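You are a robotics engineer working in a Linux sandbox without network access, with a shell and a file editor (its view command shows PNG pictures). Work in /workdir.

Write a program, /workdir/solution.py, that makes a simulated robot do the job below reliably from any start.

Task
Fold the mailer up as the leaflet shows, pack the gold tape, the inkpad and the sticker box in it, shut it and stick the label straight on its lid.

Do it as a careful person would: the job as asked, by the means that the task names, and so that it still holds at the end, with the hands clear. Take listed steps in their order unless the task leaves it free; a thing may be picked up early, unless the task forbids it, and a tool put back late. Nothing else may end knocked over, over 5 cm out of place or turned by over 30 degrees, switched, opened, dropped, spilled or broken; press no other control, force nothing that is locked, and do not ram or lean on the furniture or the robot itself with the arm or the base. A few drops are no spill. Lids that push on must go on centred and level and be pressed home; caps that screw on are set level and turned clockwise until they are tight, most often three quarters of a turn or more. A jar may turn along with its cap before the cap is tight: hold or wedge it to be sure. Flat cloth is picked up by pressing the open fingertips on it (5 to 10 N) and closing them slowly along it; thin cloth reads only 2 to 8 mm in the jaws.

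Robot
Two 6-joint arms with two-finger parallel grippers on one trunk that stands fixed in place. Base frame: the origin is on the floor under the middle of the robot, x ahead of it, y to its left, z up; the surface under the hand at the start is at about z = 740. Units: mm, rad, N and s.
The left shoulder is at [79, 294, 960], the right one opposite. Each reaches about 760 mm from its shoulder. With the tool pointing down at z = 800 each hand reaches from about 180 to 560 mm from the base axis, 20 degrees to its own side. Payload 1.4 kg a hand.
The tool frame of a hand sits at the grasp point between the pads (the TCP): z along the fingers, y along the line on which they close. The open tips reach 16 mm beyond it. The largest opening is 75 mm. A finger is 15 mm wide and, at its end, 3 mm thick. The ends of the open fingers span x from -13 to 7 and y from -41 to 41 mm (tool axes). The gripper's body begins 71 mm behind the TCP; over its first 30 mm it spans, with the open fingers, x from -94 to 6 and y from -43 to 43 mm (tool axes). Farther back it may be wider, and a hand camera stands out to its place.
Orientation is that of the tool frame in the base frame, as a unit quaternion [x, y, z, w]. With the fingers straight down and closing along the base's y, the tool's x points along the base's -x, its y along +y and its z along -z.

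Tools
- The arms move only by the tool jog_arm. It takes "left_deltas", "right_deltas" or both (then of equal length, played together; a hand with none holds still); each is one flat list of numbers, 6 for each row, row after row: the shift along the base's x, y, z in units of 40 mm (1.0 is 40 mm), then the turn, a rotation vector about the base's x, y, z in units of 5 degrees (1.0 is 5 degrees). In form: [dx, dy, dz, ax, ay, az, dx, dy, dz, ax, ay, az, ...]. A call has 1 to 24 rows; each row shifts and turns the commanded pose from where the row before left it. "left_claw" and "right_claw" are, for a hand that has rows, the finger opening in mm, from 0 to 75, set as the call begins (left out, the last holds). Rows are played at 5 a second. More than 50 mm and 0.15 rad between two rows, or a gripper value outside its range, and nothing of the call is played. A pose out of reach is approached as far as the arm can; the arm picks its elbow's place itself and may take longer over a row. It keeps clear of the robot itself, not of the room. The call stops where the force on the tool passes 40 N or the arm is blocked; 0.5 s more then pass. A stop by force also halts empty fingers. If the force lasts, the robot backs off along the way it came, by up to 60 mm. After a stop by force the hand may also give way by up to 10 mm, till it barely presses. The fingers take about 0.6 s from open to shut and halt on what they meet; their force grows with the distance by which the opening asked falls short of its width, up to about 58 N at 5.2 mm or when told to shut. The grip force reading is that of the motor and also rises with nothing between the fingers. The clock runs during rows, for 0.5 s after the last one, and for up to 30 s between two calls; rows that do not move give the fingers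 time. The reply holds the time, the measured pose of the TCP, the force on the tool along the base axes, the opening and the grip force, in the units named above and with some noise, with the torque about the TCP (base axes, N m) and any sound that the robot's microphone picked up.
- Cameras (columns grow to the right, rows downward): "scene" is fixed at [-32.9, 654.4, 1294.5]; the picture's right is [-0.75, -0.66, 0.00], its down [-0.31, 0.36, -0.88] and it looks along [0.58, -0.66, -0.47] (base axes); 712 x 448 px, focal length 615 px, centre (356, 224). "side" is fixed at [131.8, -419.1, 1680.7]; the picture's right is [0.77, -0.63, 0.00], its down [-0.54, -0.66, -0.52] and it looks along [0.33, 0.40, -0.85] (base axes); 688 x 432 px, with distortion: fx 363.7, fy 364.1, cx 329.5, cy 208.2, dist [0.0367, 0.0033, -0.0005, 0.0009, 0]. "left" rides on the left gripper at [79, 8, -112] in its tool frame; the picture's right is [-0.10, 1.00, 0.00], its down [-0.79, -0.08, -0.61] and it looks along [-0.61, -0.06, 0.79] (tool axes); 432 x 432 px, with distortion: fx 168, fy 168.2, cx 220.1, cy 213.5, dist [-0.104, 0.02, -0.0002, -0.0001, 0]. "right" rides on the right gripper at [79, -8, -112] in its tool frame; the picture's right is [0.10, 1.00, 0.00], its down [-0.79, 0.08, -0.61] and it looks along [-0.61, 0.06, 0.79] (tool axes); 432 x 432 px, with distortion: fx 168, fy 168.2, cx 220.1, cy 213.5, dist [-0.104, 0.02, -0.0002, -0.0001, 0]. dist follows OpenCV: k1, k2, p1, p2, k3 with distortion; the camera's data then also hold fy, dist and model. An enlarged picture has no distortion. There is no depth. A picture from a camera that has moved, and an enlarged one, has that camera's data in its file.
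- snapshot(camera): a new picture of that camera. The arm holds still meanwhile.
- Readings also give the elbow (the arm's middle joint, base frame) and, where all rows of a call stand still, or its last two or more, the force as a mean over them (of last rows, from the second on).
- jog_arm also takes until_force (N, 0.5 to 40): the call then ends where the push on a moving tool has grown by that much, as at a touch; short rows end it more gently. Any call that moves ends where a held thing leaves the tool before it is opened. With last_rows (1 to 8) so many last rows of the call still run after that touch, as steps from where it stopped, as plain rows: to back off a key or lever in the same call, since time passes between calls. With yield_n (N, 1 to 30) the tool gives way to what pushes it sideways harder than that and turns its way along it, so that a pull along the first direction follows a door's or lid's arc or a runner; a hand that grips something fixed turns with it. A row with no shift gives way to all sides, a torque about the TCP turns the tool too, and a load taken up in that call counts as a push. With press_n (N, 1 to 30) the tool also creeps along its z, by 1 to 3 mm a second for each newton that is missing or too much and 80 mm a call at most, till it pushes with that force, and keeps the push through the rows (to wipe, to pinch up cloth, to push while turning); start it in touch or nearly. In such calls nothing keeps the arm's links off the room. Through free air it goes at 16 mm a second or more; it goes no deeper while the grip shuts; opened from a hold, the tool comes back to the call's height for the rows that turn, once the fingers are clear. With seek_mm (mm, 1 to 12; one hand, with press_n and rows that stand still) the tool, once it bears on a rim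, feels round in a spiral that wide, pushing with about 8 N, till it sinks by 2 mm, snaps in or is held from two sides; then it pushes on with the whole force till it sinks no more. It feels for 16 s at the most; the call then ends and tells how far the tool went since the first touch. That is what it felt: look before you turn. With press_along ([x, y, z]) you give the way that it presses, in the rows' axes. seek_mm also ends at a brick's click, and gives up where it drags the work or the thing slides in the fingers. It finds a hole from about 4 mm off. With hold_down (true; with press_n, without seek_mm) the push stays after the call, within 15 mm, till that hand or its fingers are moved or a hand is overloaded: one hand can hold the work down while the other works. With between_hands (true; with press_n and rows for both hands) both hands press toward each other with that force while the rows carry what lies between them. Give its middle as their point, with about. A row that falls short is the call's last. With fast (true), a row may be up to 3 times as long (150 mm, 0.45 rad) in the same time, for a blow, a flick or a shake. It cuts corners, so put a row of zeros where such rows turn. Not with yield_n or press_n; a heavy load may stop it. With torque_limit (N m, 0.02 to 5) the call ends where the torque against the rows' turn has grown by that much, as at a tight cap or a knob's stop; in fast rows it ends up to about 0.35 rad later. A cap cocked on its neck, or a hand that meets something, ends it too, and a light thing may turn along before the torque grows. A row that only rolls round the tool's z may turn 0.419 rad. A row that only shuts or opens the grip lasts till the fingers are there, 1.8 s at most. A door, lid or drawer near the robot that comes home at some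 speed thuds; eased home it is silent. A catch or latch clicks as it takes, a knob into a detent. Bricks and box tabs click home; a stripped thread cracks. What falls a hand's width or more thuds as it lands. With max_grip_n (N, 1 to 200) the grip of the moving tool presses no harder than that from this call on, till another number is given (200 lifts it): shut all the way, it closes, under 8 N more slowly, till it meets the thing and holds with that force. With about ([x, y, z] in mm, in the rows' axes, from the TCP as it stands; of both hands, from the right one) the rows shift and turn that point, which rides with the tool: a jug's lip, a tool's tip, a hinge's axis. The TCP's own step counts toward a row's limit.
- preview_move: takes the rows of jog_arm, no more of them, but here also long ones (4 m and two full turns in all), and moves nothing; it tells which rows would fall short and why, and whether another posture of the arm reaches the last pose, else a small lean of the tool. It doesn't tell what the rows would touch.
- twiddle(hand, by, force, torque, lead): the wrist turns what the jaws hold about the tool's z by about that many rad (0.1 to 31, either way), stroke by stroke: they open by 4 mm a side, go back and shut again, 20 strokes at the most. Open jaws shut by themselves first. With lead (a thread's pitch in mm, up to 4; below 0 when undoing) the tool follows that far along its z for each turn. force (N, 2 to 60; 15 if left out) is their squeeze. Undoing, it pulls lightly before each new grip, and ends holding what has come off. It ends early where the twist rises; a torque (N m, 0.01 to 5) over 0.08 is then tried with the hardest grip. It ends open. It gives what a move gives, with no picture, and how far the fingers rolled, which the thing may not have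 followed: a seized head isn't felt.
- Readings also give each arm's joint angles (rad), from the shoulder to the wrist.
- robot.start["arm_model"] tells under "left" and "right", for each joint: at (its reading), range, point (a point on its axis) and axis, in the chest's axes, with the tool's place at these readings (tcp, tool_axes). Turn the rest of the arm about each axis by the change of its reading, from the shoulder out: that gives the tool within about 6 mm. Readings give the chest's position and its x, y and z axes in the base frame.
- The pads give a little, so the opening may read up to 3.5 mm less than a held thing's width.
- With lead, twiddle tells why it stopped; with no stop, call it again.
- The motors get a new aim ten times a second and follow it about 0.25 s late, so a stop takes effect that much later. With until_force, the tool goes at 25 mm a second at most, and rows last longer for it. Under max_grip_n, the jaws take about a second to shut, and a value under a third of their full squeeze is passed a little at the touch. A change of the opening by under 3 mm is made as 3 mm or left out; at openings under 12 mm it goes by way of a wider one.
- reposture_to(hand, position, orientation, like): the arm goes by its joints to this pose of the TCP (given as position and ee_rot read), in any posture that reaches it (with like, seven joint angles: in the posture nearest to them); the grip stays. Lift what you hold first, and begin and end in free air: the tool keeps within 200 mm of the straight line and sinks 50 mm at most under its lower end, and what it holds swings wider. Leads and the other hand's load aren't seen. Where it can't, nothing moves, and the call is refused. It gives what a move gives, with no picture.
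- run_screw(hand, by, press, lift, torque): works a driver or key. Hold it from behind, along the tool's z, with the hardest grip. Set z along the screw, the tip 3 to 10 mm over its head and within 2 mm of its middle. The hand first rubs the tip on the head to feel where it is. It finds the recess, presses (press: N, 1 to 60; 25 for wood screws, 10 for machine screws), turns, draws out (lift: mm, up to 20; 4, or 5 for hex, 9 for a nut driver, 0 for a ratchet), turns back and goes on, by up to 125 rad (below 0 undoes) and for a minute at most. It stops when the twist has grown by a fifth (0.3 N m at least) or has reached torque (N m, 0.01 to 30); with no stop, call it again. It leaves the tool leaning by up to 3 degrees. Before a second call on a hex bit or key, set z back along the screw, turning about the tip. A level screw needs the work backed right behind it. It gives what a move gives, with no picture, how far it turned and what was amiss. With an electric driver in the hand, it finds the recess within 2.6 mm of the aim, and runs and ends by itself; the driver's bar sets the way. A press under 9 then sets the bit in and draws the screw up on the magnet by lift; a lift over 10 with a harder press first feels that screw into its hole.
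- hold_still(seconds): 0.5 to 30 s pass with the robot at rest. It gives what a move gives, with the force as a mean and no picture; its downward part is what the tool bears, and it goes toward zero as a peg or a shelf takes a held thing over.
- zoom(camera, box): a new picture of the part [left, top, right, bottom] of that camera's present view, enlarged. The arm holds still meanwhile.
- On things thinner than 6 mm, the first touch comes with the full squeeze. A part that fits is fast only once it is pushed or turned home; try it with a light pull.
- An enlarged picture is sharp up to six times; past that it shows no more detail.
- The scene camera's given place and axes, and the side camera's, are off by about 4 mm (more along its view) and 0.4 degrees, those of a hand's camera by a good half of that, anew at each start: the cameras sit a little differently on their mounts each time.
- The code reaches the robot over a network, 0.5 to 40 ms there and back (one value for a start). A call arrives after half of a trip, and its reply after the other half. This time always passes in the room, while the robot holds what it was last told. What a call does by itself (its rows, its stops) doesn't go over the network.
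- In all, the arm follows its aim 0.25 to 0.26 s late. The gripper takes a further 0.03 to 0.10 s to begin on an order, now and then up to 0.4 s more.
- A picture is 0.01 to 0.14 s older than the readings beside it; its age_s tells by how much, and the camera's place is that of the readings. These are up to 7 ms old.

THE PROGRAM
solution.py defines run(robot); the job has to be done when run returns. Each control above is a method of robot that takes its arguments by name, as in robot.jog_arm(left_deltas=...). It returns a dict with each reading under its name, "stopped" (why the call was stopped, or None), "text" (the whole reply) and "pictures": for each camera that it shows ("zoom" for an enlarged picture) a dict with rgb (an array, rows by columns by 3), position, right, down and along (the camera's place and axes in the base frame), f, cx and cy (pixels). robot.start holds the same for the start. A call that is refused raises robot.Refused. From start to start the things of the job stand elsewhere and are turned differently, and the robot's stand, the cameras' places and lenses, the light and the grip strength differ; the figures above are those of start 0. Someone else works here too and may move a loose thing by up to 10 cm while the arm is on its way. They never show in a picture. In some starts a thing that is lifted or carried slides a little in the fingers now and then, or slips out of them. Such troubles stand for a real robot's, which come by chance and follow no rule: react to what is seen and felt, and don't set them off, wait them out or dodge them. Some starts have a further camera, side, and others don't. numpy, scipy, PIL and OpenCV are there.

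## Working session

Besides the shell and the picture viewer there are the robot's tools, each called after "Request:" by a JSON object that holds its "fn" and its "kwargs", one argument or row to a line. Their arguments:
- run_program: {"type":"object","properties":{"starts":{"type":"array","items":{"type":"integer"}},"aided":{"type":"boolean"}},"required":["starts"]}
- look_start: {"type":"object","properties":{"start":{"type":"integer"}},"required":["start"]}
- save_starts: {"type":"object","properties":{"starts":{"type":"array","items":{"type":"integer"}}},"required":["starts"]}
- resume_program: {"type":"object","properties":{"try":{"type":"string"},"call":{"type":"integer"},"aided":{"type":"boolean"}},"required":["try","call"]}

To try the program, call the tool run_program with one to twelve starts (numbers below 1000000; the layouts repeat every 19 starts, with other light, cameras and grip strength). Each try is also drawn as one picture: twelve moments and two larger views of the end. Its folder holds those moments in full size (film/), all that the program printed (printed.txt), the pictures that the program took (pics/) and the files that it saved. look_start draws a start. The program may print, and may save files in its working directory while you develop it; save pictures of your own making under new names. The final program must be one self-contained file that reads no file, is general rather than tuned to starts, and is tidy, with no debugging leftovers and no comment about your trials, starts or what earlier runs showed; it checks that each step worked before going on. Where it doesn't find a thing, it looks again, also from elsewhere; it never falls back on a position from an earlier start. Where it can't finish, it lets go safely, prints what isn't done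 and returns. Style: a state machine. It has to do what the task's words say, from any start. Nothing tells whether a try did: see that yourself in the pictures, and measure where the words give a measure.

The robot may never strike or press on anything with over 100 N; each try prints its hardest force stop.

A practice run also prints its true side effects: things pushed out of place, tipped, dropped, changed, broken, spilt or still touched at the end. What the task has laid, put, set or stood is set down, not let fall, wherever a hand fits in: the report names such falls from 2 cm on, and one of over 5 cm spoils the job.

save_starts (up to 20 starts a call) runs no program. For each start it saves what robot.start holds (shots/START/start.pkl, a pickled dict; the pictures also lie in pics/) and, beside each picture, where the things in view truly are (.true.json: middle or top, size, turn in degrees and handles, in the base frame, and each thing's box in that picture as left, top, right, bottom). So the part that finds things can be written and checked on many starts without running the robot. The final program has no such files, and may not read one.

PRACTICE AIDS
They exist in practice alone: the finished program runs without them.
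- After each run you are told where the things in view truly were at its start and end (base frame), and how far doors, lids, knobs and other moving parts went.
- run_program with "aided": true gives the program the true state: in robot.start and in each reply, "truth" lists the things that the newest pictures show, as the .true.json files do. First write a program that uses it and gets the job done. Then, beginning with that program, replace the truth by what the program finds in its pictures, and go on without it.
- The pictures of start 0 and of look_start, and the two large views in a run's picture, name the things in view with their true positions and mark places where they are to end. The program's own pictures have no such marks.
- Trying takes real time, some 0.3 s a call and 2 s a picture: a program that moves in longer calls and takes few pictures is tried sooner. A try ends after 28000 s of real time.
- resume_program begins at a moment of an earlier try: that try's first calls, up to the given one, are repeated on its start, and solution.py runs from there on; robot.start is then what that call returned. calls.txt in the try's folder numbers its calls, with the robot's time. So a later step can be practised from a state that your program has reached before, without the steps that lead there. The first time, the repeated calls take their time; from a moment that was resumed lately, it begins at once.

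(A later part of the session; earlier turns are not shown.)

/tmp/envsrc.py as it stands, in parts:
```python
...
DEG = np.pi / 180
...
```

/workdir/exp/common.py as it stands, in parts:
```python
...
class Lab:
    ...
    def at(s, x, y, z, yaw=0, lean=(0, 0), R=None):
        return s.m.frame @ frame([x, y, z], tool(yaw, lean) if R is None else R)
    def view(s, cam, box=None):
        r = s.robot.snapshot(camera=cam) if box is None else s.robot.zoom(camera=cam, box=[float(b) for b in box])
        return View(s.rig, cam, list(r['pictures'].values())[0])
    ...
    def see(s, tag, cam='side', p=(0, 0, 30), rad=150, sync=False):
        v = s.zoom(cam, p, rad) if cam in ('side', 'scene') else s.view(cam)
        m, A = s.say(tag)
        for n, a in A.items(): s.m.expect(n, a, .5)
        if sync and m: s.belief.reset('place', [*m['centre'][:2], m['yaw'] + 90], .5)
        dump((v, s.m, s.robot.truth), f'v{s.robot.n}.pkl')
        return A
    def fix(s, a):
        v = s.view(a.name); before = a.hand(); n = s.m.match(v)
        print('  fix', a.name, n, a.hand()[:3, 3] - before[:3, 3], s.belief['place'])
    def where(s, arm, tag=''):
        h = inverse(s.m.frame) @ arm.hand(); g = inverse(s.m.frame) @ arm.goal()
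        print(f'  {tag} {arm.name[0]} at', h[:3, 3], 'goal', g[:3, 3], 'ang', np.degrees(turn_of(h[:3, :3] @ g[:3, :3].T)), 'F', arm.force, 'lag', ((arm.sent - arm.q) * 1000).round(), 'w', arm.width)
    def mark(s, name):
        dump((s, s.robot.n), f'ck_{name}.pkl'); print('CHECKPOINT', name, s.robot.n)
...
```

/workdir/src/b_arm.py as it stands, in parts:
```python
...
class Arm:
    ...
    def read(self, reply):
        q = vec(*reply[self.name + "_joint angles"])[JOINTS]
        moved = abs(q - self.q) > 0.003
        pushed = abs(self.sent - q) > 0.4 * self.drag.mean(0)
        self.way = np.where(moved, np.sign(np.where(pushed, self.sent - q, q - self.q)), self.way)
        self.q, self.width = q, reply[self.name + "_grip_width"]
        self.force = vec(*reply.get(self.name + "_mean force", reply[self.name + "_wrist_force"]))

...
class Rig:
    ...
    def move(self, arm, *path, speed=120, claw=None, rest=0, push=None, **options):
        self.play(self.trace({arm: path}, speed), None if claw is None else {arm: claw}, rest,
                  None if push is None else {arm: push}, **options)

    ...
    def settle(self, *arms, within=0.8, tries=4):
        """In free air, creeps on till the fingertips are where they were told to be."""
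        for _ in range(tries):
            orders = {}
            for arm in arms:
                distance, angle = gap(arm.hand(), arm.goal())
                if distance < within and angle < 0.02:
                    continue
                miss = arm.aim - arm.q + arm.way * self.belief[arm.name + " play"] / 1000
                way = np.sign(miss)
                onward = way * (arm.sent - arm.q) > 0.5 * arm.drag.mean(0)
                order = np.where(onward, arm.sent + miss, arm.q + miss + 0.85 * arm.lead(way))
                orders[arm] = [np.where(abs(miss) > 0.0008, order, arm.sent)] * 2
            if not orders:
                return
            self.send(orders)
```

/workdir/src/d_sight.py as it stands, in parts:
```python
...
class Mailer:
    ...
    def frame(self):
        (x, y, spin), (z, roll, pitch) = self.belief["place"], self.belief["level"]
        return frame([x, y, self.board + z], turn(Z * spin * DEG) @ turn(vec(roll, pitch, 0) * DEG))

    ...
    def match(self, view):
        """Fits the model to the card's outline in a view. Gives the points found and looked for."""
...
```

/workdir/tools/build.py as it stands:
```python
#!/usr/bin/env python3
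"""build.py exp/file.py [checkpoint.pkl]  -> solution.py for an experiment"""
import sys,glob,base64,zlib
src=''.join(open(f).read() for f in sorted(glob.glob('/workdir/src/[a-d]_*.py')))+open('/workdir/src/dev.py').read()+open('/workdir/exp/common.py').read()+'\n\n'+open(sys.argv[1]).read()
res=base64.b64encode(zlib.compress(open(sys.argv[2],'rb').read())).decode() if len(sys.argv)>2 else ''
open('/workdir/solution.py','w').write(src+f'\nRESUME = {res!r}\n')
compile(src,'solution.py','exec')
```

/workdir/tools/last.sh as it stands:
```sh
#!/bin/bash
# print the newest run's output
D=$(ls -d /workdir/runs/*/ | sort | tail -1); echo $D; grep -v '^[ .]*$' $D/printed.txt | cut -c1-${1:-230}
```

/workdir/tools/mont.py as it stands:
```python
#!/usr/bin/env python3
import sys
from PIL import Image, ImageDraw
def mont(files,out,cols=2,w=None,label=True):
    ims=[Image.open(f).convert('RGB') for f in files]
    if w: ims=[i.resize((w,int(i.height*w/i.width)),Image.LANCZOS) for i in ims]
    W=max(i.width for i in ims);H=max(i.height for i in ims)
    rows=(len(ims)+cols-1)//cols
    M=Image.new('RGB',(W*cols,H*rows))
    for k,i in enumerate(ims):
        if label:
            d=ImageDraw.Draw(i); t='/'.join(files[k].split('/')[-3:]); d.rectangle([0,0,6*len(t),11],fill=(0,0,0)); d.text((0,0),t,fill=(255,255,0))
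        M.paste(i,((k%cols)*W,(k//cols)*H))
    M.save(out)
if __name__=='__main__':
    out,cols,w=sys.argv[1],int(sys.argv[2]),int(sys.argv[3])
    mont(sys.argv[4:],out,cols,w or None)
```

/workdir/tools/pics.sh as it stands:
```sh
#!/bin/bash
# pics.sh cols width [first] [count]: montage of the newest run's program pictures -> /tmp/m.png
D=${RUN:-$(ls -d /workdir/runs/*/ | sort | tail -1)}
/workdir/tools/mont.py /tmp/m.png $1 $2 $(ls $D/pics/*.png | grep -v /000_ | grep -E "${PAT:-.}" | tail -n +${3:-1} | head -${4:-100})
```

Request:
{"fn": "run_program", "kwargs": {
  "starts": [3],
  "aided": true
}}

```text
start 3: the program ran to its end; ended at 39 s after 39 calls; force stops 0; side effects: swap box is still touched; picture: runs/010_start3/film.png
truly, at the start (base frame, mm): mailer middle [411.0, 23.0, 753.0], turned -89.0 degrees; gold tape middle [512.0, 368.0, 760.0], turned -58.0 degrees; mailer inside top [415.0, 23.0, 755.0], turned -89.0 degrees; inkpad middle [635.0, 299.0, 760.0], turned -61.0 degrees; sticker box middle [556.0, 181.0, 760.0], turned 89.0 degrees; label middle [520.0, -266.0, 827.0], turned -89.0 degrees; mailer right front ear middle [337.0, -88.0, 753.0], turned to -0.0 degrees (shut 90.0, open 0.0); mailer front wall middle [334.0, 21.0, 753.0], turned to 0.0 degrees (shut 90.0, open 0.0); mailer right outer wall middle [413.0, -94.0, 753.0], turned to 0.0 degrees (shut 90.0, open 0.0); mailer right wall top middle [413.0, -123.0, 753.0], turned to -0.0 degrees (shut 90.0, open 0.0); mailer right inner wall middle [414.0, -151.0, 753.0], turned to -0.0 degrees (shut 90.0, open 0.0); mailer left front ear middle [334.0, 131.0, 753.0], turned to -0.0 degrees (shut 90.0, open 0.0); mailer right back ear middle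 [488.0, -86.0, 753.0], turned to 0.0 degrees (shut 90.0, open 0.0); mailer back wall middle [488.0, 24.0, 753.0], turned to -0.0 degrees (shut 90.0, open 0.0); blue project board middle [484.0, 24.0, 746.0], turned -89.0 degrees; mailer left outer wall middle [409.0, 139.0, 753.0], turned to 0.0 degrees (shut 90.0, open 0.0)
truly, at the end (base frame, mm): mailer middle [411.0, 23.0, 753.0], turned -89.0 degrees; gold tape middle [512.0, 368.0, 760.0], turned -58.0 degrees; mailer inside top [415.0, 23.0, 755.0], turned -89.0 degrees; inkpad middle [635.0, 299.0, 760.0], turned -61.0 degrees; sticker box middle [556.0, 181.0, 760.0], turned 89.0 degrees; label middle [520.0, -266.0, 827.0], turned -89.0 degrees; mailer front wall middle [335.0, 21.0, 753.0], turned to 0.0 degrees (shut 90.0, open 0.0); mailer right outer wall middle [413.0, -94.0, 753.0], turned to 0.0 degrees (shut 90.0, open 0.0); mailer left front ear middle [334.0, 131.0, 753.0], turned to -0.0 degrees (shut 90.0, open 0.0); blue project board middle [484.0, 24.0, 746.0], turned -89.0 degrees; mailer back wall middle [488.0, 24.0, 753.0], turned to 0.0 degrees (shut 90.0, open 0.0); mailer right back ear middle [489.0, -86.0, 753.0], turned to 0.0 degrees (shut 90.0, open 0.0); mailer right wall top middle [414.0, -123.0, 753.0], turned to -0.0 degrees (shut 90.0, open 0.0); mailer right front ear middle [337.0, -88.0, 753.0], turned to 0.0 degrees (shut 90.0, open 0.0); mailer left outer wall middle [409.0, 139.0, 753.0], turned to 0.0 degrees (shut 90.0, open 0.0); mailer right inner wall middle [414.0, -151.0, 753.0], turned to -0.0 degrees (shut 90.0, open 0.0)
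truly, parts that move: mailer right front ear turns from 90 (shut) to 0 (open) degrees: -0 at the start, -0 to -0 on the way, 0 at the end; mailer front wall turns from 90 (shut) to 0 (open) degrees: 0 at the start, 0 to 0 on the way, 0 at the end; mailer right outer wall turns from 90 (shut) to 0 (open) degrees: 0 at the start, 0 to 0 on the way, 0 at the end; mailer right wall top turns from 90 (shut) to 0 (open) degrees: -0 at the start, -0 to -0 on the way, -0 at the end; mailer right inner wall turns from 90 (shut) to 0 (open) degrees: -0 at the start, -0 to -0 on the way, -0 at the end; mailer left front ear turns from 90 (shut) to 0 (open) degrees: -0 at the start, -0 to -0 on the way, -0 at the end; mailer right back ear turns from 90 (shut) to 0 (open) degrees: 0 at the start, 0 to 0 on the way, 0 at the end; mailer back wall turns from 90 (shut) to 0 (open) degrees: -0 at the start, -0 to -0 on the way, 0 at the end
1.   23.    1.1]
[np.float64(-1.0999999999999677), np.float64(-0.050000000000028244), np.float64(-0.999999999999968), np.float64(-1.0000000000000246)]
right (169, 177) [-0.2  4.7  0.2] [410.9  23.    1. ]
left (287, 302) [-1.   0.2  0. ] [410.9  23.    1. ]
right (288, 303) [-0.6  0.  -0.1] [410.9  23.    1. ]
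left (272, 285) [ 1.1 -0.  -0.2] [410.9  23.    1. ]
right (277, 289) [0.9 0.2 0.7] [410.9  23.    1. ]
left (289, 300) [0.7 0.1 1.1] [410.9  23.    0.9]
right (287, 299) [ 0.6 -0.3  0. ] [410.9  23.    0.9]
CHECKPOINT cal 14
   r at [  2.2 -41.4   4.6] goal [  5. -40.   6.] ang [-0.7  0.3 -0.2] F [-0.9  0.2 12.8] lag [-1. 86. 44. 62. 58. -6.] w 70.0
CHECKPOINT held 18
  fix left (167, 191) [ 0.8  1.4 -0.4] [410.9  23.    0.9]
   l at [-111.8   39.3    6.7] goal [-112.   40.    7.] ang [-0.1 -0.  -0.1] F [-0.4  1.4 -2.4] lag [ -1. -29. -17.  18.  12.  14.] w 0.0
   l at [-116.3   47.1   -7.4] goal [-110.   40.   -0.] ang [ 1.2  1.5 -0. ] F [-0.6 -0.5  1.6] lag [ -9.  16.   7. -10. -17. -14.] w 0.0
   l at [-111.8   45.5   -7.5] goal [-104.   40.   -0.] ang [0.6 2.  0.2] F [-2.   2.6  1.2] lag [ -9.  18. -24. -12.  -6. -17.] w 0.0
   l at [-110.7   46.2   -6.1] goal [-104.   40.   -0.] ang [0.9 1.8 0.3] F [-4.4  0.2 -1.3] lag [-12. -17. -20. -67.  85. -27.] w 0.0
#29 down: ([411.0, 23.0, 753.0], 1.0, 0) front=0 back=0 LFE=-0 LO=0 RFE=0 RBE=0 RO=0 RT=-0 RI=-0
   l at [-109.7   47.5   -3.9] goal [-103.8   40.     4.5] ang [1.2 1.9 0.4] F [-6.  -0.1 -3.3] lag [-20. -43. -35. -48.  74. -37.] w 0.0
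#31 a5: ([411.0, 23.0, 753.0], 1.0, 0) front=0 back=0 LFE=-0 LO=0 RFE=0 RBE=0 RO=0 RT=-0 RI=-0
   l at [-89.5  35.6  17.1] goal [-102.2   40.    13.5] ang [-1.2 -1.7  0.5] F [-0.7  0.2 -1.5] lag [ -4. -23. -14.  -4.  20. -14.] w 0.0
#33 a15: ([411.0, 23.0, 753.0], 1.0, 0) front=0 back=0 LFE=-0 LO=0 RFE=0 RBE=0 RO=0 RT=-0 RI=-0
   l at [-85.6  35.4  26. ] goal [-97.  40.  26.] ang [-1.1 -1.8  0.3] F [ 0.  -0.6 -1.9] lag [ -7. -26. -16.  18.   1. -11.] w 0.0
#35 a30: ([411.0, 23.0, 753.0], 1.0, 0) front=0 back=0 LFE=-0 LO=0 RFE=0 RBE=0 RO=0 RT=-0 RI=-0
   l at [-80.3  42.4  34.4] goal [-85.3  40.   39.8] ang [ 0.2 -0.7  0.6] F [-0.2 -0.5 -1.8] lag [ -8. -26. -21.  19. -19. -15.] w 0.0
#37 a50: ([411.0, 23.0, 753.0], 1.0, 0) front=0 back=0 LFE=-0 LO=0 RFE=0 RBE=0 RO=0 RT=-0 RI=-0
#38 z: ([411.0, 23.0, 753.0], 1.0, 0) front=0 back=0 LFE=-0 LO=0 RFE=0 RBE=0 RO=0 RT=-0 RI=-0
#39 z: ([411.0, 23.0, 753.0], 1.0, 0) front=0 back=0 LFE=-0 LO=0 RFE=0 RBE=0 RO=0 RT=-0 RI=-0
```

```bash
cd /workdir && cat > exp/e1.py <<'EOF'
def experiment(s, rig, L, R):
    f = lambda y, z: s.at(-25, y, z, 0, (0, 25))
    rig.move(L, f(208, 50), f(208, 8), rest=2); s.fix(L); rig.move(L, f(208, 5), rest=2); rig.settle(L); s.where(L)
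    rig.move(L, f(207, -2), speed=30, rest=2); s.where(L)
    rig.move(L, f(196, -1), speed=30, rest=2); s.where(L)
    rig.move(L, f(199, 0), speed=30, rest=2, push=-4*Y); s.where(L)
    s.see('down', 'left')
    for a in (2, 4, 8, 15):
        rig.move(L, f(91 + 108 * np.cos(a * DEG), 1+108 * np.sin(a * DEG)), speed=20, rest=2); s.where(L)
        s.see(f'a{a}', 'left')
    s.see('z', 'side'); s.see('z', 'scene')
EOF
tools/build.py exp/e1.py runs/010_start3/ck_held.pkl
```

```text
(no output)
```

Request:
{"fn": "resume_program", "kwargs": {
  "try": "runs/010_start3",
  "call": 18,
  "aided": true
}}

```text
start 3: the program ran to its end; ended at 37 s after 21 calls; force stops 0; side effects: swap box is still touched; picture: runs/011_start3/film.png
truly, at the start (base frame, mm): mailer middle [411.0, 23.0, 753.0], turned -89.0 degrees; gold tape middle [512.0, 368.0, 760.0], turned -58.0 degrees; mailer inside top [415.0, 23.0, 755.0], turned -89.0 degrees; inkpad middle [635.0, 299.0, 760.0], turned -61.0 degrees; sticker box middle [556.0, 181.0, 760.0], turned 89.0 degrees; label middle [520.0, -266.0, 827.0], turned -89.0 degrees; mailer right front ear middle [337.0, -88.0, 753.0], turned to -0.0 degrees (shut 90.0, open 0.0); mailer front wall middle [334.0, 21.0, 753.0], turned to 0.0 degrees (shut 90.0, open 0.0); mailer right outer wall middle [413.0, -94.0, 753.0], turned to 0.0 degrees (shut 90.0, open 0.0); mailer right wall top middle [413.0, -123.0, 753.0], turned to -0.0 degrees (shut 90.0, open 0.0); mailer right inner wall middle [414.0, -151.0, 753.0], turned to -0.0 degrees (shut 90.0, open 0.0); mailer left front ear middle [334.0, 131.0, 753.0], turned to -0.0 degrees (shut 90.0, open 0.0); mailer right back ear middle [488.0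, -86.0, 753.0], turned to 0.0 degrees (shut 90.0, open 0.0); mailer back wall middle [488.0, 24.0, 753.0], turned to -0.0 degrees (shut 90.0, open 0.0); blue project board middle [484.0, 24.0, 746.0], turned -89.0 degrees; mailer left outer wall middle [409.0, 139.0, 753.0], turned to 0.0 degrees (shut 90.0, open 0.0)
truly, at the end (base frame, mm): mailer middle [411.0, 23.0, 753.0], turned -89.0 degrees; gold tape middle [512.0, 368.0, 760.0], turned -58.0 degrees; mailer inside top [415.0, 23.0, 755.0], turned -89.0 degrees; inkpad middle [635.0, 299.0, 760.0], turned -61.0 degrees; sticker box middle [556.0, 181.0, 760.0], turned 89.0 degrees; label middle [520.0, -266.0, 827.0], turned -89.0 degrees; mailer left inner wall middle [409.0, 196.0, 753.0], turned to 0.0 degrees (shut 90.0, open 0.0); mailer left wall top middle [409.0, 168.0, 753.0], turned to -0.0 degrees (shut 90.0, open 0.0); mailer right outer wall middle [413.0, -94.0, 753.0], turned to 0.0 degrees (shut 90.0, open 0.0); blue project board middle [484.0, 24.0, 746.0], turned -89.0 degrees; mailer left outer wall middle [409.0, 139.0, 753.0], turned to 0.0 degrees (shut 90.0, open 0.0); mailer back wall middle [488.0, 24.0, 753.0], turned to 0.0 degrees (shut 90.0, open 0.0); mailer front wall middle [335.0, 21.0, 753.0], turned to 0.0 degrees (shut 90.0, open 0.0); mailer right back ear middle [489.0, -86.0, 753.0], turned to 0.0 degrees (shut 90.0, open 0.0); mailer right wall top middle [414.0, -123.0, 753.0], turned to -0.0 degrees (shut 90.0, open 0.0); mailer right front ear middle [337.0, -88.0, 753.0], turned to 0.0 degrees (shut 90.0, open 0.0)
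truly, parts that move: mailer right front ear turns from 90 (shut) to 0 (open) degrees: -0 at the start, -0 to -0 on the way, 0 at the end; mailer front wall turns from 90 (shut) to 0 (open) degrees: 0 at the start, 0 to 0 on the way, 0 at the end; mailer right outer wall turns from 90 (shut) to 0 (open) degrees: 0 at the start, 0 to 0 on the way, 0 at the end; mailer right wall top turns from 90 (shut) to 0 (open) degrees: -0 at the start, -0 to -0 on the way, -0 at the end; mailer right inner wall turns from 90 (shut) to 0 (open) degrees: -0 at the start, -0 to -0 on the way, -0 at the end; mailer left front ear turns from 90 (shut) to 0 (open) degrees: -0 at the start, -0 to -0 on the way, -0 at the end; mailer right back ear turns from 90 (shut) to 0 (open) degrees: 0 at the start, 0 to 0 on the way, 0 at the end; mailer back wall turns from 90 (shut) to 0 (open) degrees: -0 at the start, -0 to -0 on the way, 0 at the end
  fix left (211, 226) [-1.  -0.6  0.6] [411.   23.    0.9]
   l at [-24.8 208.4   4.2] goal [-25. 208.   5.] ang [ 0.  -0.  -0.1] F [ 3.2 -0.2 -0.9] lag [ -6. -28.  14.  -9. -13.  14.] w 0.0
   l at [-26.3 207.6  -0.3] goal [-25. 207.  -2.] ang [ 0.1  0.1 -0. ] F [0.2 1.5 5. ] lag [  8.  29.  12. -19.  11.  15.] w 0.0
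   l at [-25.5 198.7   0.7] goal [-25. 196.  -1.] ang [0.3 0.2 0.4] F [2.4 2.1 1.6] lag [ 14. -14.  15. -21. -12.  13.] w 0.0
   l at [-23.6 198.3   2. ] goal [-25. 199.   0.] ang [-0.1 -0.1  0.3] F [-1.1  1.8 -0.9] lag [  2. -15. -16.  11. -68.  -2.] w 0.0
#29 down: ([411.0, 23.0, 753.0], 1.0, 0) front=0 back=0 LO=0 LT=-0 LI=-0 RFE=0 RBE=0 RO=0 RT=-0
   l at [-24.9 190.5   7.6] goal [-25.  198.9   4.8] ang [-2.7  0.4  0.1] F [-0.2  0.3 -1.1] lag [  4. -27. -13.  11. -22.   3.] w 0.0
#31 a2: ([411.0, 23.0, 753.0], 1.0, 0) front=0 back=0 LO=0 LT=-0 LI=-0 RFE=0 RBE=0 RO=0 RT=-0
   l at [-24.9 187.3  10.4] goal [-25.  198.7   8.5] ang [-3.   0.3 -0. ] F [ 0.4  0.5 -1.6] lag [ 10. -30. -15.  20. -17.  15.] w 0.0
#33 a4: ([411.0, 23.0, 753.0], 1.0, 0) front=0 back=0 LO=0 LT=-0 LI=-0 RFE=0 RBE=0 RO=0 RT=-0
   l at [-27.4 184.7  17.9] goal [-25.  197.9  16. ] ang [-3.   0.9 -0.1] F [-0.1  0.5 -1.6] lag [ 10. -31. -15.  12. -18.  16.] w 0.0
#35 a8: ([411.0, 23.0, 753.0], 1.0, 0) front=0 back=0 LFE=-0 LO=0 LT=-0 LI=0 RBE=0 RO=0 RT=-0
   l at [-26.6 181.5  32.1] goal [-25.  195.3  29. ] ang [-3.   0.6 -0.1] F [-0.2  0.7 -1.6] lag [  8. -26. -17.  14. -22.  14.] w 0.0
#37 a15: ([411.0, 23.0, 753.0], 1.0, 0) front=0 back=0 LO=0 LT=-0 LI=0 RFE=0 RBE=0 RO=0 RT=-0
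#38 z: ([411.0, 23.0, 753.0], 1.0, 0) front=0 back=0 LO=0 LT=-0 LI=0 RFE=0 RBE=0 RO=0 RT=-0
#39 z: ([411.0, 23.0, 753.0], 1.0, 0) front=0 back=0 LO=0 LT=-0 LI=0 RFE=0 RBE=0 RO=0 RT=-0
```

```bash
cd /workdir && tools/last.sh | head -9; tools/pics.sh 4 430
```

```text
/workdir/runs/011_start3/
  fix left (211, 226) [-1.  -0.6  0.6] [411.   23.    0.9]
   l at [-24.8 208.4   4.2] goal [-25. 208.   5.] ang [ 0.  -0.  -0.1] F [ 3.2 -0.2 -0.9] lag [ -6. -28.  14.  -9. -13.  14.] w 0.0
   l at [-26.3 207.6  -0.3] goal [-25. 207.  -2.] ang [ 0.1  0.1 -0. ] F [0.2 1.5 5. ] lag [  8.  29.  12. -19.  11.  15.] w 0.0
   l at [-25.5 198.7   0.7] goal [-25. 196.  -1.] ang [0.3 0.2 0.4] F [2.4 2.1 1.6] lag [ 14. -14.  15. -21. -12.  13.] w 0.0
   l at [-23.6 198.3   2. ] goal [-25. 199.   0.] ang [-0.1 -0.1  0.3] F [-1.1  1.8 -0.9] lag [  2. -15. -16.  11. -68.  -2.] w 0.0
#29 down: ([411.0, 23.0, 753.0], 1.0, 0) front=0 back=0 LO=0 LT=-0 LI=-0 RFE=0 RBE=0 RO=0 RT=-0
   l at [-24.9 190.5   7.6] goal [-25.  198.9   4.8] ang [-2.7  0.4  0.1] F [-0.2  0.3 -1.1] lag [  4. -27. -13.  11. -22.   3.] w 0.0
#31 a2: ([411.0, 23.0, 753.0], 1.0, 0) front=0 back=0 LO=0 LT=-0 LI=-0 RFE=0 RBE=0 RO=0 RT=-0
```

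View /tmp/m.png

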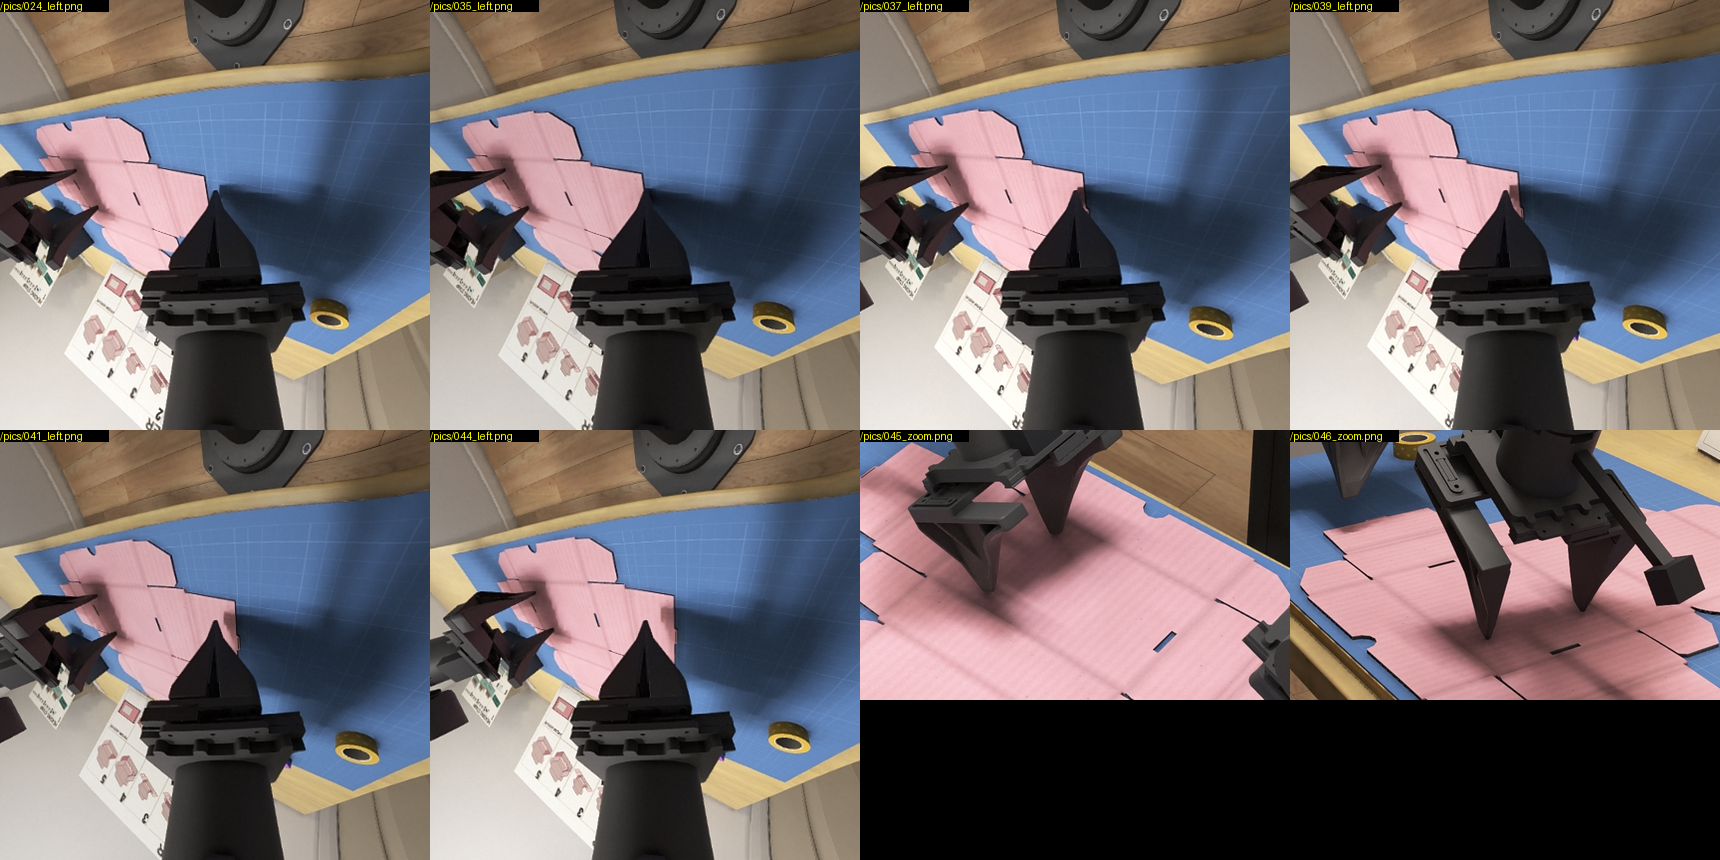

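```bash
cd /workdir && cat > exp/e1.py <<'EOF'
def experiment(s, rig, L, R):
    for tag, w, f, F in (('A', 40, lambda y, z: s.at(-25, y, z, 0, (0, 8)) @ frame(20*Y), 6),
                      ('B', 40, lambda y, z: s.at(-25, y, z+1, 0, (0, 30)) @ frame(20*Y), 6),
                      ('C', 40, lambda y, z: s.at(-25, y, z+1.5, 0, (0, 55)) @ frame(20*Y), 7),
                      ('D', 0, lambda y, z: s.at(-25, y, z, -90, (0, -3)) @ frame(6*X), 6)):
        rig.move(L, f(208, 50), f(208, 8), rest=2, claw=w); s.m.match(s.view('left')); rig.move(L, f(205, 5), rest=2); rig.settle(L)
        rig.move(L, f(204, -2), speed=30, rest=1); s.where(L)
        rig.move(L, f(193, -2), speed=30, rest=1); s.where(L)
        rig.move(L, f(197, 0), speed=30, rest=1, push=-F*Y-2*Z); s.where(L)
        rig.move(L, f(197, 3), speed=10, rest=1, push=-F*Y); s.where(L)
        s.see(tag, 'side', (0,170,0), 50)
        rig.move(L, f(196, 12), speed=20, rest=1); s.where(L)
        A = s.see(tag, 'side', (0,170,0), 50)
        if sum(abs(A.get('left '+n,0)) for n in ('outer','top','inner')) > 3: s.mark('lift'+tag)
        rig.move(L, f(215, 20), push=0*Y); rig.move(L, f(215,50))
        s.see(tag+' rel', 'side', (0,170,0), 50)
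EOF
sed -i 's/^    pass$/    print(" "*1500)/' exp/common.py
tools/build.py exp/e1.py runs/010_start3/ck_held.pkl
```

```text
(no output)
```

Request:
{"fn": "resume_program", "kwargs": {
  "try": "runs/010_start3",
  "call": 18,
  "aided": true
}}

```text
start 3: the program ran to its end; ended at 43 s after 24 calls; force stops 1, the hardest at 41 N; side effects: swap board is still touched; swap box is still touched; picture: runs/012_start3/film.png
truly, at the start (base frame, mm): mailer middle [411.0, 23.0, 753.0], turned -89.0 degrees; gold tape middle [512.0, 368.0, 760.0], turned -58.0 degrees; mailer inside top [415.0, 23.0, 755.0], turned -89.0 degrees; inkpad middle [635.0, 299.0, 760.0], turned -61.0 degrees; sticker box middle [556.0, 181.0, 760.0], turned 89.0 degrees; label middle [520.0, -266.0, 827.0], turned -89.0 degrees; mailer right front ear middle [337.0, -88.0, 753.0], turned to -0.0 degrees (shut 90.0, open 0.0); mailer front wall middle [334.0, 21.0, 753.0], turned to 0.0 degrees (shut 90.0, open 0.0); mailer right outer wall middle [413.0, -94.0, 753.0], turned to 0.0 degrees (shut 90.0, open 0.0); mailer right wall top middle [413.0, -123.0, 753.0], turned to -0.0 degrees (shut 90.0, open 0.0); mailer right inner wall middle [414.0, -151.0, 753.0], turned to -0.0 degrees (shut 90.0, open 0.0); mailer left front ear middle [334.0, 131.0, 753.0], turned to -0.0 degrees (shut 90.0, open 0.0); mailer right back ear middle [488.0, -86.0, 753.0], turned to 0.0 degrees (shut 90.0, open 0.0); mailer back wall middle [488.0, 24.0, 753.0], turned to -0.0 degrees (shut 90.0, open 0.0); blue project board middle [484.0, 24.0, 746.0], turned -89.0 degrees; mailer left outer wall middle [409.0, 139.0, 753.0], turned to 0.0 degrees (shut 90.0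, open 0.0)
truly, at the end (base frame, mm): mailer middle [411.0, 23.0, 753.0], turned -89.0 degrees; gold tape middle [512.0, 368.0, 760.0], turned -58.0 degrees; mailer inside top [415.0, 23.0, 755.0], turned -89.0 degrees; inkpad middle [635.0, 299.0, 760.0], turned -61.0 degrees; sticker box middle [556.0, 181.0, 760.0], turned 89.0 degrees; label middle [520.0, -266.0, 827.0], turned -89.0 degrees; mailer right outer wall middle [413.0, -94.0, 753.0], turned to 0.0 degrees (shut 90.0, open 0.0); mailer left inner wall middle [409.0, 196.0, 753.0], turned to -0.0 degrees (shut 90.0, open 0.0); blue project board middle [484.0, 24.0, 746.0], turned -89.0 degrees; mailer back wall middle [488.0, 24.0, 753.0], turned to 0.0 degrees (shut 90.0, open 0.0); mailer front wall middle [335.0, 21.0, 753.0], turned to 0.0 degrees (shut 90.0, open 0.0); mailer left wall top middle [409.0, 168.0, 753.0], turned to -0.0 degrees (shut 90.0, open 0.0); mailer right back ear middle [489.0, -86.0, 753.0], turned to 0.0 degrees (shut 90.0, open 0.0); mailer right wall top middle [414.0, -123.0, 753.0], turned to -0.0 degrees (shut 90.0, open 0.0); mailer right front ear middle [337.0, -88.0, 753.0], turned to 0.0 degrees (shut 90.0, open 0.0); mailer left outer wall middle [409.0, 139.0, 753.0], turned to 0.0 degrees (shut 90.0, open 0.0)
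truly, parts that move: mailer right front ear turns from 90 (shut) to 0 (open) degrees: -0 at the start, -0 to -0 on the way, 0 at the end; mailer front wall turns from 90 (shut) to 0 (open) degrees: 0 at the start, 0 to 0 on the way, 0 at the end; mailer right outer wall turns from 90 (shut) to 0 (open) degrees: 0 at the start, 0 to 0 on the way, 0 at the end; mailer right wall top turns from 90 (shut) to 0 (open) degrees: -0 at the start, -0 to -0 on the way, -0 at the end; mailer right inner wall turns from 90 (shut) to 0 (open) degrees: -0 at the start, -0 to -0 on the way, -0 at the end; mailer left front ear turns from 90 (shut) to 0 (open) degrees: -0 at the start, -0 to -0 on the way, -0 at the end; mailer right back ear turns from 90 (shut) to 0 (open) degrees: 0 at the start, 0 to 0 on the way, 0 at the end; mailer back wall turns from 90 (shut) to 0 (open) degrees: -0 at the start, -0 to -0 on the way, 0 at the end
 2 (left hand): the force on the tool passed its limit at 41 N (the readings are from after the stop); the commanded pose is now the measured one
Traceback (most recent call last):
  File "solution.py", line 869, in run
    experiment(lab, lab.rig, lab.L, lab.R)
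    ~~~~~~~~~~^^^^^^^^^^^^^^^^^^^^^^^^^^^^
  File "solution.py", line 880, in experiment
    rig.move(L, f(208, 50), f(208, 8), rest=2, claw=w); s.m.match(s.view('left')); rig.move(L, f(205, 5), rest=2); rig.settle(L)
                                                                                                                   ~~~~~~~~~~^^^
  File "solution.py", line 405, in settle
    self.send(orders)
    ~~~~~~~~~^^^^^^^^
  File "solution.py", line 334, in send
    raise Trouble("a move was stopped: %s" % reply["stopped"])
<run_path>.Trouble: a move was stopped: stopped in row 2 (left hand): the force on the tool passed its limit at 41 N (the readings are from after the stop); the commanded pose is now the measured one
```

```bash
cd /workdir && tools/last.sh 150
```

```text
/workdir/runs/012_start3/
   l at [-23.  222.7   1.9] goal [-25.  223.8  -4.8] ang [-0.1 -0.7 -0.3] F [0.5 1.2 7.5] lag [  5.  43.  16. -22. -14.  19.] w 40.0
   l at [-22.5 219.1   1.8] goal [-25.  212.8  -4.8] ang [ 0.9 -0.3 -0.1] F [-1.7  2.1  6. ] lag [ 18.  38.  -8. -36. -30.  27.] w 40.0
   l at [-23.2 199.4   5.5] goal [-25.  216.8  -2.8] ang [-5.2 -0.1 -0.4] F [ 1.5 -0.2  1. ] lag [  7.  -3.  13. -14. -24.  12.] w 40.0
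   l at [-23.9 197.    6.5] goal [-25.  216.8   0.2] ang [-6.   0.  -0.4] F [-1.   0.8  0.1] lag [  6. -17. -16.   0. -15.  13.] w 40.0
#30 A: ([411.0, 23.0, 753.0], 1.0, 0) front=0 back=0 LO=0 LT=-0 LI=-0 RFE=0 RBE=0 RO=0 RT=-0
   l at [-24.7 188.7  11.1] goal [-25.  215.8   9.2] ang [-5.9  0.5 -0.1] F [ 0.2  1.  -2.5] lag [  8. -33. -13.  10. -16.  14.] w 40.0
#32 A: ([411.0, 23.0, 753.0], 1.0, 0) front=0 back=0 LFE=-0 LO=0 LT=-0 LI=-0 RBE=0 RO=0 RT=-0
#35 A rel: ([411.0, 23.0, 753.0], 1.0, 0) front=0 back=0 LT=-0 LI=-0 RFE=0 RBE=0 RO=0 RT=-0 RI=-0
   ! 42 stops so far: 1, the hardest at 41 N
   ! 42 stopped in row 2 (left hand): the force on the tool passed its limit at 41 N (the readings are from after the stop); the commanded pose is now
Traceback (most recent call last):
  File "solution.py", line 869, in run
    experiment(lab, lab.rig, lab.L, lab.R)
    ~~~~~~~~~~^^^^^^^^^^^^^^^^^^^^^^^^^^^^
  File "solution.py", line 880, in experiment
    rig.move(L, f(208, 50), f(208, 8), rest=2, claw=w); s.m.match(s.view('left')); rig.move(L, f(205, 5), rest=2); rig.settle(L)
                                                                                                                   ~~~~~~~~~~^^^
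  File "solution.py", line 405, in settle
    self.send(orders)
    ~~~~~~~~~^^^^^^^^
  File "solution.py", line 334, in send
    raise Trouble("a move was stopped: %s" % reply["stopped"])
<run_path>.Trouble: a move was stopped: stopped in row 2 (left hand): the force on the tool passed its limit at 41 N (the readings are from after the 
```

```bash
cd /workdir && python3 - <<'EOF'
p='src/b_arm.py';s=open(p).read()
s=s.replace('''                orders[arm] = [np.where(abs(miss) > 0.0008''','''                order = np.clip(order, arm.aim - 1.5 * arm.drag[0] - 0.004, arm.aim + 1.5 * arm.drag[1] + 0.004)
                orders[arm] = [np.where(abs(miss) > 0.0008''')
open(p,'w').write(s)
EOF
sed -i 's/frame(20\*Y)/frame(-20*Y)/; s/frame(6\*X)/frame(6.5*X)/' exp/e1.py
tools/build.py exp/e1.py runs/010_start3/ck_held.pkl
```

```text
(no output)
```

Request:
{"fn": "resume_program", "kwargs": {
  "try": "runs/010_start3",
  "call": 18,
  "aided": true
}}

```text
start 3: the program ran to its end; ended at 73 s after 59 calls; force stops 0; side effects: swap box is still touched; picture: runs/013_start3/film.png
truly, at the start (base frame, mm): mailer middle [411.0, 23.0, 753.0], turned -89.0 degrees; gold tape middle [512.0, 368.0, 760.0], turned -58.0 degrees; mailer inside top [415.0, 23.0, 755.0], turned -89.0 degrees; inkpad middle [635.0, 299.0, 760.0], turned -61.0 degrees; sticker box middle [556.0, 181.0, 760.0], turned 89.0 degrees; label middle [520.0, -266.0, 827.0], turned -89.0 degrees; mailer right front ear middle [337.0, -88.0, 753.0], turned to -0.0 degrees (shut 90.0, open 0.0); mailer front wall middle [334.0, 21.0, 753.0], turned to 0.0 degrees (shut 90.0, open 0.0); mailer right outer wall middle [413.0, -94.0, 753.0], turned to 0.0 degrees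 (shut 90.0, open 0.0); mailer right wall top middle [413.0, -123.0, 753.0], turned to -0.0 degrees (shut 90.0, open 0.0); mailer right inner wall middle [414.0, -151.0, 753.0], turned to -0.0 degrees (shut 90.0, open 0.0); mailer left front ear middle [334.0, 131.0, 753.0], turned to -0.0 degrees (shut 90.0, open 0.0); mailer right back ear middle [488.0, -86.0, 753.0], turned to 0.0 degrees (shut 90.0, open 0.0); mailer back wall middle [488.0, 24.0, 753.0], turned to -0.0 degrees (shut 90.0, open 0.0); blue project board middle [484.0, 24.0, 746.0], turned -89.0 degrees; mailer left outer wall middle [409.0, 139.0, 753.0], turned to 0.0 degrees (shut 90.0, open 0.0)
truly, at the end (base frame, mm): mailer middle [411.0, 22.0, 753.0], turned -89.0 degrees; gold tape middle [512.0, 368.0, 760.0], turned -58.0 degrees; mailer inside top [415.0, 22.0, 755.0], turned -89.0 degrees; inkpad middle [635.0, 299.0, 760.0], turned -61.0 degrees; sticker box middle [556.0, 181.0, 760.0], turned 89.0 degrees; label middle [520.0, -266.0, 827.0], turned -89.0 degrees; mailer right outer wall middle [413.0, -94.0, 753.0], turned to 0.0 degrees (shut 90.0, open 0.0); mailer left inner wall middle [408.0, 196.0, 756.0], turned to 1.3 degrees (shut 90.0, open 0.0); blue project board middle [484.0, 24.0, 746.0], turned -89.0 degrees; mailer back wall middle [489.0, 24.0, 753.0], turned to 0.0 degrees (shut 90.0, open 0.0); mailer front wall middle [335.0, 21.0, 753.0], turned to 0.0 degrees (shut 90.0, open 0.0); mailer right back ear middle [489.0, -86.0, 753.0], turned to 0.0 degrees (shut 90.0, open 0.0); mailer right wall top middle [414.0, -123.0, 753.0], turned to -0.0 degrees (shut 90.0, open 0.0); mailer left wall top middle [409.0, 168.0, 754.0], turned to 1.3 degrees (shut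 90.0, open 0.0); mailer right front ear middle [338.0, -89.0, 753.0], turned to 0.0 degrees (shut 90.0, open 0.0); mailer left outer wall middle [409.0, 139.0, 754.0], turned to 0.7 degrees (shut 90.0, open 0.0)
truly, parts that move: mailer right front ear turns from 90 (shut) to 0 (open) degrees: -0 at the start, -0 to -0 on the way, 0 at the end; mailer front wall turns from 90 (shut) to 0 (open) degrees: 0 at the start, 0 to 0 on the way, 0 at the end; mailer right outer wall turns from 90 (shut) to 0 (open) degrees: 0 at the start, 0 to 0 on the way, 0 at the end; mailer right wall top turns from 90 (shut) to 0 (open) degrees: -0 at the start, -0 to -0 on the way, -0 at the end; mailer right inner wall turns from 90 (shut) to 0 (open) degrees: -0 at the start, -0 to -0 on the way, -0 at the end; mailer left front ear turns from 90 (shut) to 0 (open) degrees: -0 at the start, -0 to -0 on the way, -0 at the end; mailer right back ear turns from 90 (shut) to 0 (open) degrees: 0 at the start, 0 to 0 on the way, 0 at the end; mailer back wall turns from 90 (shut) to 0 (open) degrees: -0 at the start, -0 to -0 on the way, 0 at the end
=0 RFE=0 RBE=0 RO=0 RT=-0 RI=-0
   l at [-26.4 211.7   0.1] goal [-25.  210.5  -1.7] ang [0.2 0.2 0.6] F [-0.8 -0.1  5.5] lag [  9.  26.  16. -23.   7.   6.] w 0.0
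   l at [-25.9 205.4   0.5] goal [-25.  199.5  -1.7] ang [1.2 0.2 0.3] F [-1.2  2.7  2.7] lag [ 14.  24. -17.  -3. -33.  15.] w 0.0
   l at [-24.9 203.5   1.1] goal [-25.  203.5   0.3] ang [0.1 0.1 0. ] F [2.2 2.6 1.6] lag [  11.  -18.   10.  -52. -109.  -12.] w 0.0
   l at [-25.7 203.7   1.6] goal [-25.  203.5   3.3] ang [-0.1  0.5  0.1] F [-1.3  5.2 -1. ] lag [ 13. -33. -27. -47. -93. -11.] w 0.0
#72 D: ([411.0, 22.0, 753.0], 1.0, 0) front=0 back=0 LO=0 LT=-0 LI=0 RFE=0 RBE=0 RO=0 RT=-0
   l at [-25.5 201.8   9.3] goal [-25.  202.5  12.3] ang [-0.3  0.4  0.2] F [ 0.   6.8 -2.2] lag [ 34. -36. -28. -41. -93.  14.] w 0.0
#74 D: ([411.0, 22.0, 753.0], 1.0, 0) front=0 back=0 LO=2 LT=2 LI=2 RFE=0 RBE=0 RO=0 RT=-0
CHECKPOINT liftD 74
#77 D rel: ([411.0, 22.0, 753.0], 1.0, 0) front=0 back=0 LO=1 LT=1 LI=1 RFE=0 RBE=0 RO=0 RT=-0
```

```bash
cd /workdir && tools/last.sh 130
```

```text
/workdir/runs/013_start3/
   l at [-25.5 184.8   2.5] goal [-25.  184.2   0.8] ang [0.  0.2 0.2] F [1.7 2.2 7.3] lag [ 10.  26.  17. -21. -14.  13.] w 40.0
   l at [-25.  176.2   2.9] goal [-25.  173.2   0.8] ang [ 0.5  0.1 -0.3] F [-3.1  2.4  2.2] lag [ 11.  27. -14. -12. -13.  23.] w
   l at [-24.8 175.4   3.5] goal [-25.  177.2   2.8] ang [-0.4  0.1  0.1] F [3.3 2.  1.9] lag [  10.  -16.   16.  -23. -100.    8.
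   l at [-24.8 175.4   6.3] goal [-25.  177.2   5.8] ang [-0.3  0.4  0.1] F [-1.1  4.7 -1.6] lag [  10.  -29.  -14.  -28. -106.   
#26 A: ([411.0, 23.0, 753.0], 1.0, 0) front=0 back=0 LFE=-0 LO=1 LT=-0 LI=-0 RBE=0 RO=0 RT=-0
   l at [-24.5 174.3  12.6] goal [-25.  176.2  14.8] ang [-0.5  0.2  0.2] F [ 0.2  5.  -2.1] lag [  32.  -32.  -22.  -12. -104.   
#28 A: ([411.0, 23.0, 753.0], 1.0, 0) front=0 back=0 LFE=-0 LO=3 LT=2 LI=1 RBE=0 RO=0 RT=-0
CHECKPOINT liftA 28
#31 A rel: ([411.0, 23.0, 753.0], 1.0, 0) front=0 back=0 LO=0 LT=1 LI=1 RFE=0 RBE=0 RO=0 RT=-0
   l at [-25.2 187.2  10.8] goal [-25.  186.7   9. ] ang [-0.   0.1  0.1] F [1.2 2.3 5.1] lag [  9.  26.  16. -20.  15.  14.] w 39
   l at [-24.9 177.4  11.5] goal [-25.  175.7   9. ] ang [0.2 0.3 0.1] F [2.1 2.1 1.8] lag [ 11. -15.  22. -29.   2.  15.] w 40.0
   l at [-25.5 177.5  11.9] goal [-25.  179.7  11. ] ang [0.  0.4 0.2] F [-0.8  1.  -1.2] lag [  4. -12. -14.   5. -68.  -8.] w 40
   l at [-25.2 177.4  12.9] goal [-25.  179.7  14. ] ang [-0.   0.3  0.2] F [ 1.   2.5 -2.2] lag [  4. -26. -18.  13. -85.   0.] w
#42 B: ([411.0, 23.0, 753.0], 1.0, 0) front=0 back=0 LFE=-0 LO=1 LT=1 LI=1 RBE=0 RO=0 RT=-0
   l at [-25.4 174.   22.2] goal [-25.  178.7  23. ] ang [-0.4  0.3  0.2] F [ 0.5  2.8 -1.5] lag [ 22. -24. -21.  19. -80.  21.] w
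#44 B: ([411.0, 22.0, 753.0], 1.0, 0) front=0 back=0 LFE=-0 LO=6 LT=4 LI=3 RBE=0 RO=0 RT=-0
CHECKPOINT liftB 44
#47 B rel: ([411.0, 22.0, 753.0], 1.0, 0) front=0 back=0 LO=0 LT=1 LI=1 RFE=0 RBE=0 RO=0 RT=-0
   l at [-27.  192.2  18.7] goal [-25.  192.5  15.9] ang [-0.3  0.5  0.3] F [0.2 0.3 1.9] lag [ 10.  30.   8. -19. -11.  10.] w 39
   l at [-25.1 185.   18.8] goal [-25.  181.5  15.9] ang [-0.5  0.4  0.6] F [2.2 3.9 1.1] lag [ 22. -18.  18. -32.  -8.  22.] w 39
   l at [-25.4 185.   19.6] goal [-25.  185.5  17.9] ang [-0.5  0.5  0.6] F [ 0.   3.1 -1.2] lag [ 17.  -8. -17.  22. -28. -14.] w
   l at [-28.2 184.5  21.1] goal [-25.  185.5  20.9] ang [-0.8  1.1  0.5] F [ 0.8  5.  -0.3] lag [ 17. -24.  -3.  27. -53.   1.] w
#59 C: ([411.0, 22.0, 753.0], 1.0, 0) front=0 back=0 LO=-0 LT=1 LI=1 RFE=0 RBE=0 RO=0 RT=-0
   l at [-34.8 167.5  36.7] goal [-25.  184.5  29.9] ang [-3.5  2.8 -0.5] F [ 1.9  1.1 -1.5] lag [  4. -28.   9.  13. -25.  15.] w
#61 C: ([411.0, 22.0, 753.0], 1.0, 0) front=0 back=0 LFE=-0 LO=-0 LT=0 LI=0 RBE=0 RO=0 RT=-0
#64 C rel: ([411.0, 22.0, 753.0], 1.0, 0) front=0 back=0 LT=0 LI=0 RFE=0 RBE=0 RO=0 RT=-0 RI=-0
   l at [-26.4 211.7   0.1] goal [-25.  210.5  -1.7] ang [0.2 0.2 0.6] F [-0.8 -0.1  5.5] lag [  9.  26.  16. -23.   7.   6.] w 0.
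   l at [-25.9 205.4   0.5] goal [-25.  199.5  -1.7] ang [1.2 0.2 0.3] F [-1.2  2.7  2.7] lag [ 14.  24. -17.  -3. -33.  15.] w 0.
   l at [-24.9 203.5   1.1] goal [-25.  203.5   0.3] ang [0.1 0.1 0. ] F [2.2 2.6 1.6] lag [  11.  -18.   10.  -52. -109.  -12.] w
   l at [-25.7 203.7   1.6] goal [-25.  203.5   3.3] ang [-0.1  0.5  0.1] F [-1.3  5.2 -1. ] lag [ 13. -33. -27. -47. -93. -11.] w
#72 D: ([411.0, 22.0, 753.0], 1.0, 0) front=0 back=0 LO=0 LT=-0 LI=0 RFE=0 RBE=0 RO=0 RT=-0
   l at [-25.5 201.8   9.3] goal [-25.  202.5  12.3] ang [-0.3  0.4  0.2] F [ 0.   6.8 -2.2] lag [ 34. -36. -28. -41. -93.  14.] w
#74 D: ([411.0, 22.0, 753.0], 1.0, 0) front=0 back=0 LO=2 LT=2 LI=2 RFE=0 RBE=0 RO=0 RT=-0
CHECKPOINT liftD 74
#77 D rel: ([411.0, 22.0, 753.0], 1.0, 0) front=0 back=0 LO=1 LT=1 LI=1 RFE=0 RBE=0 RO=0 RT=-0
```

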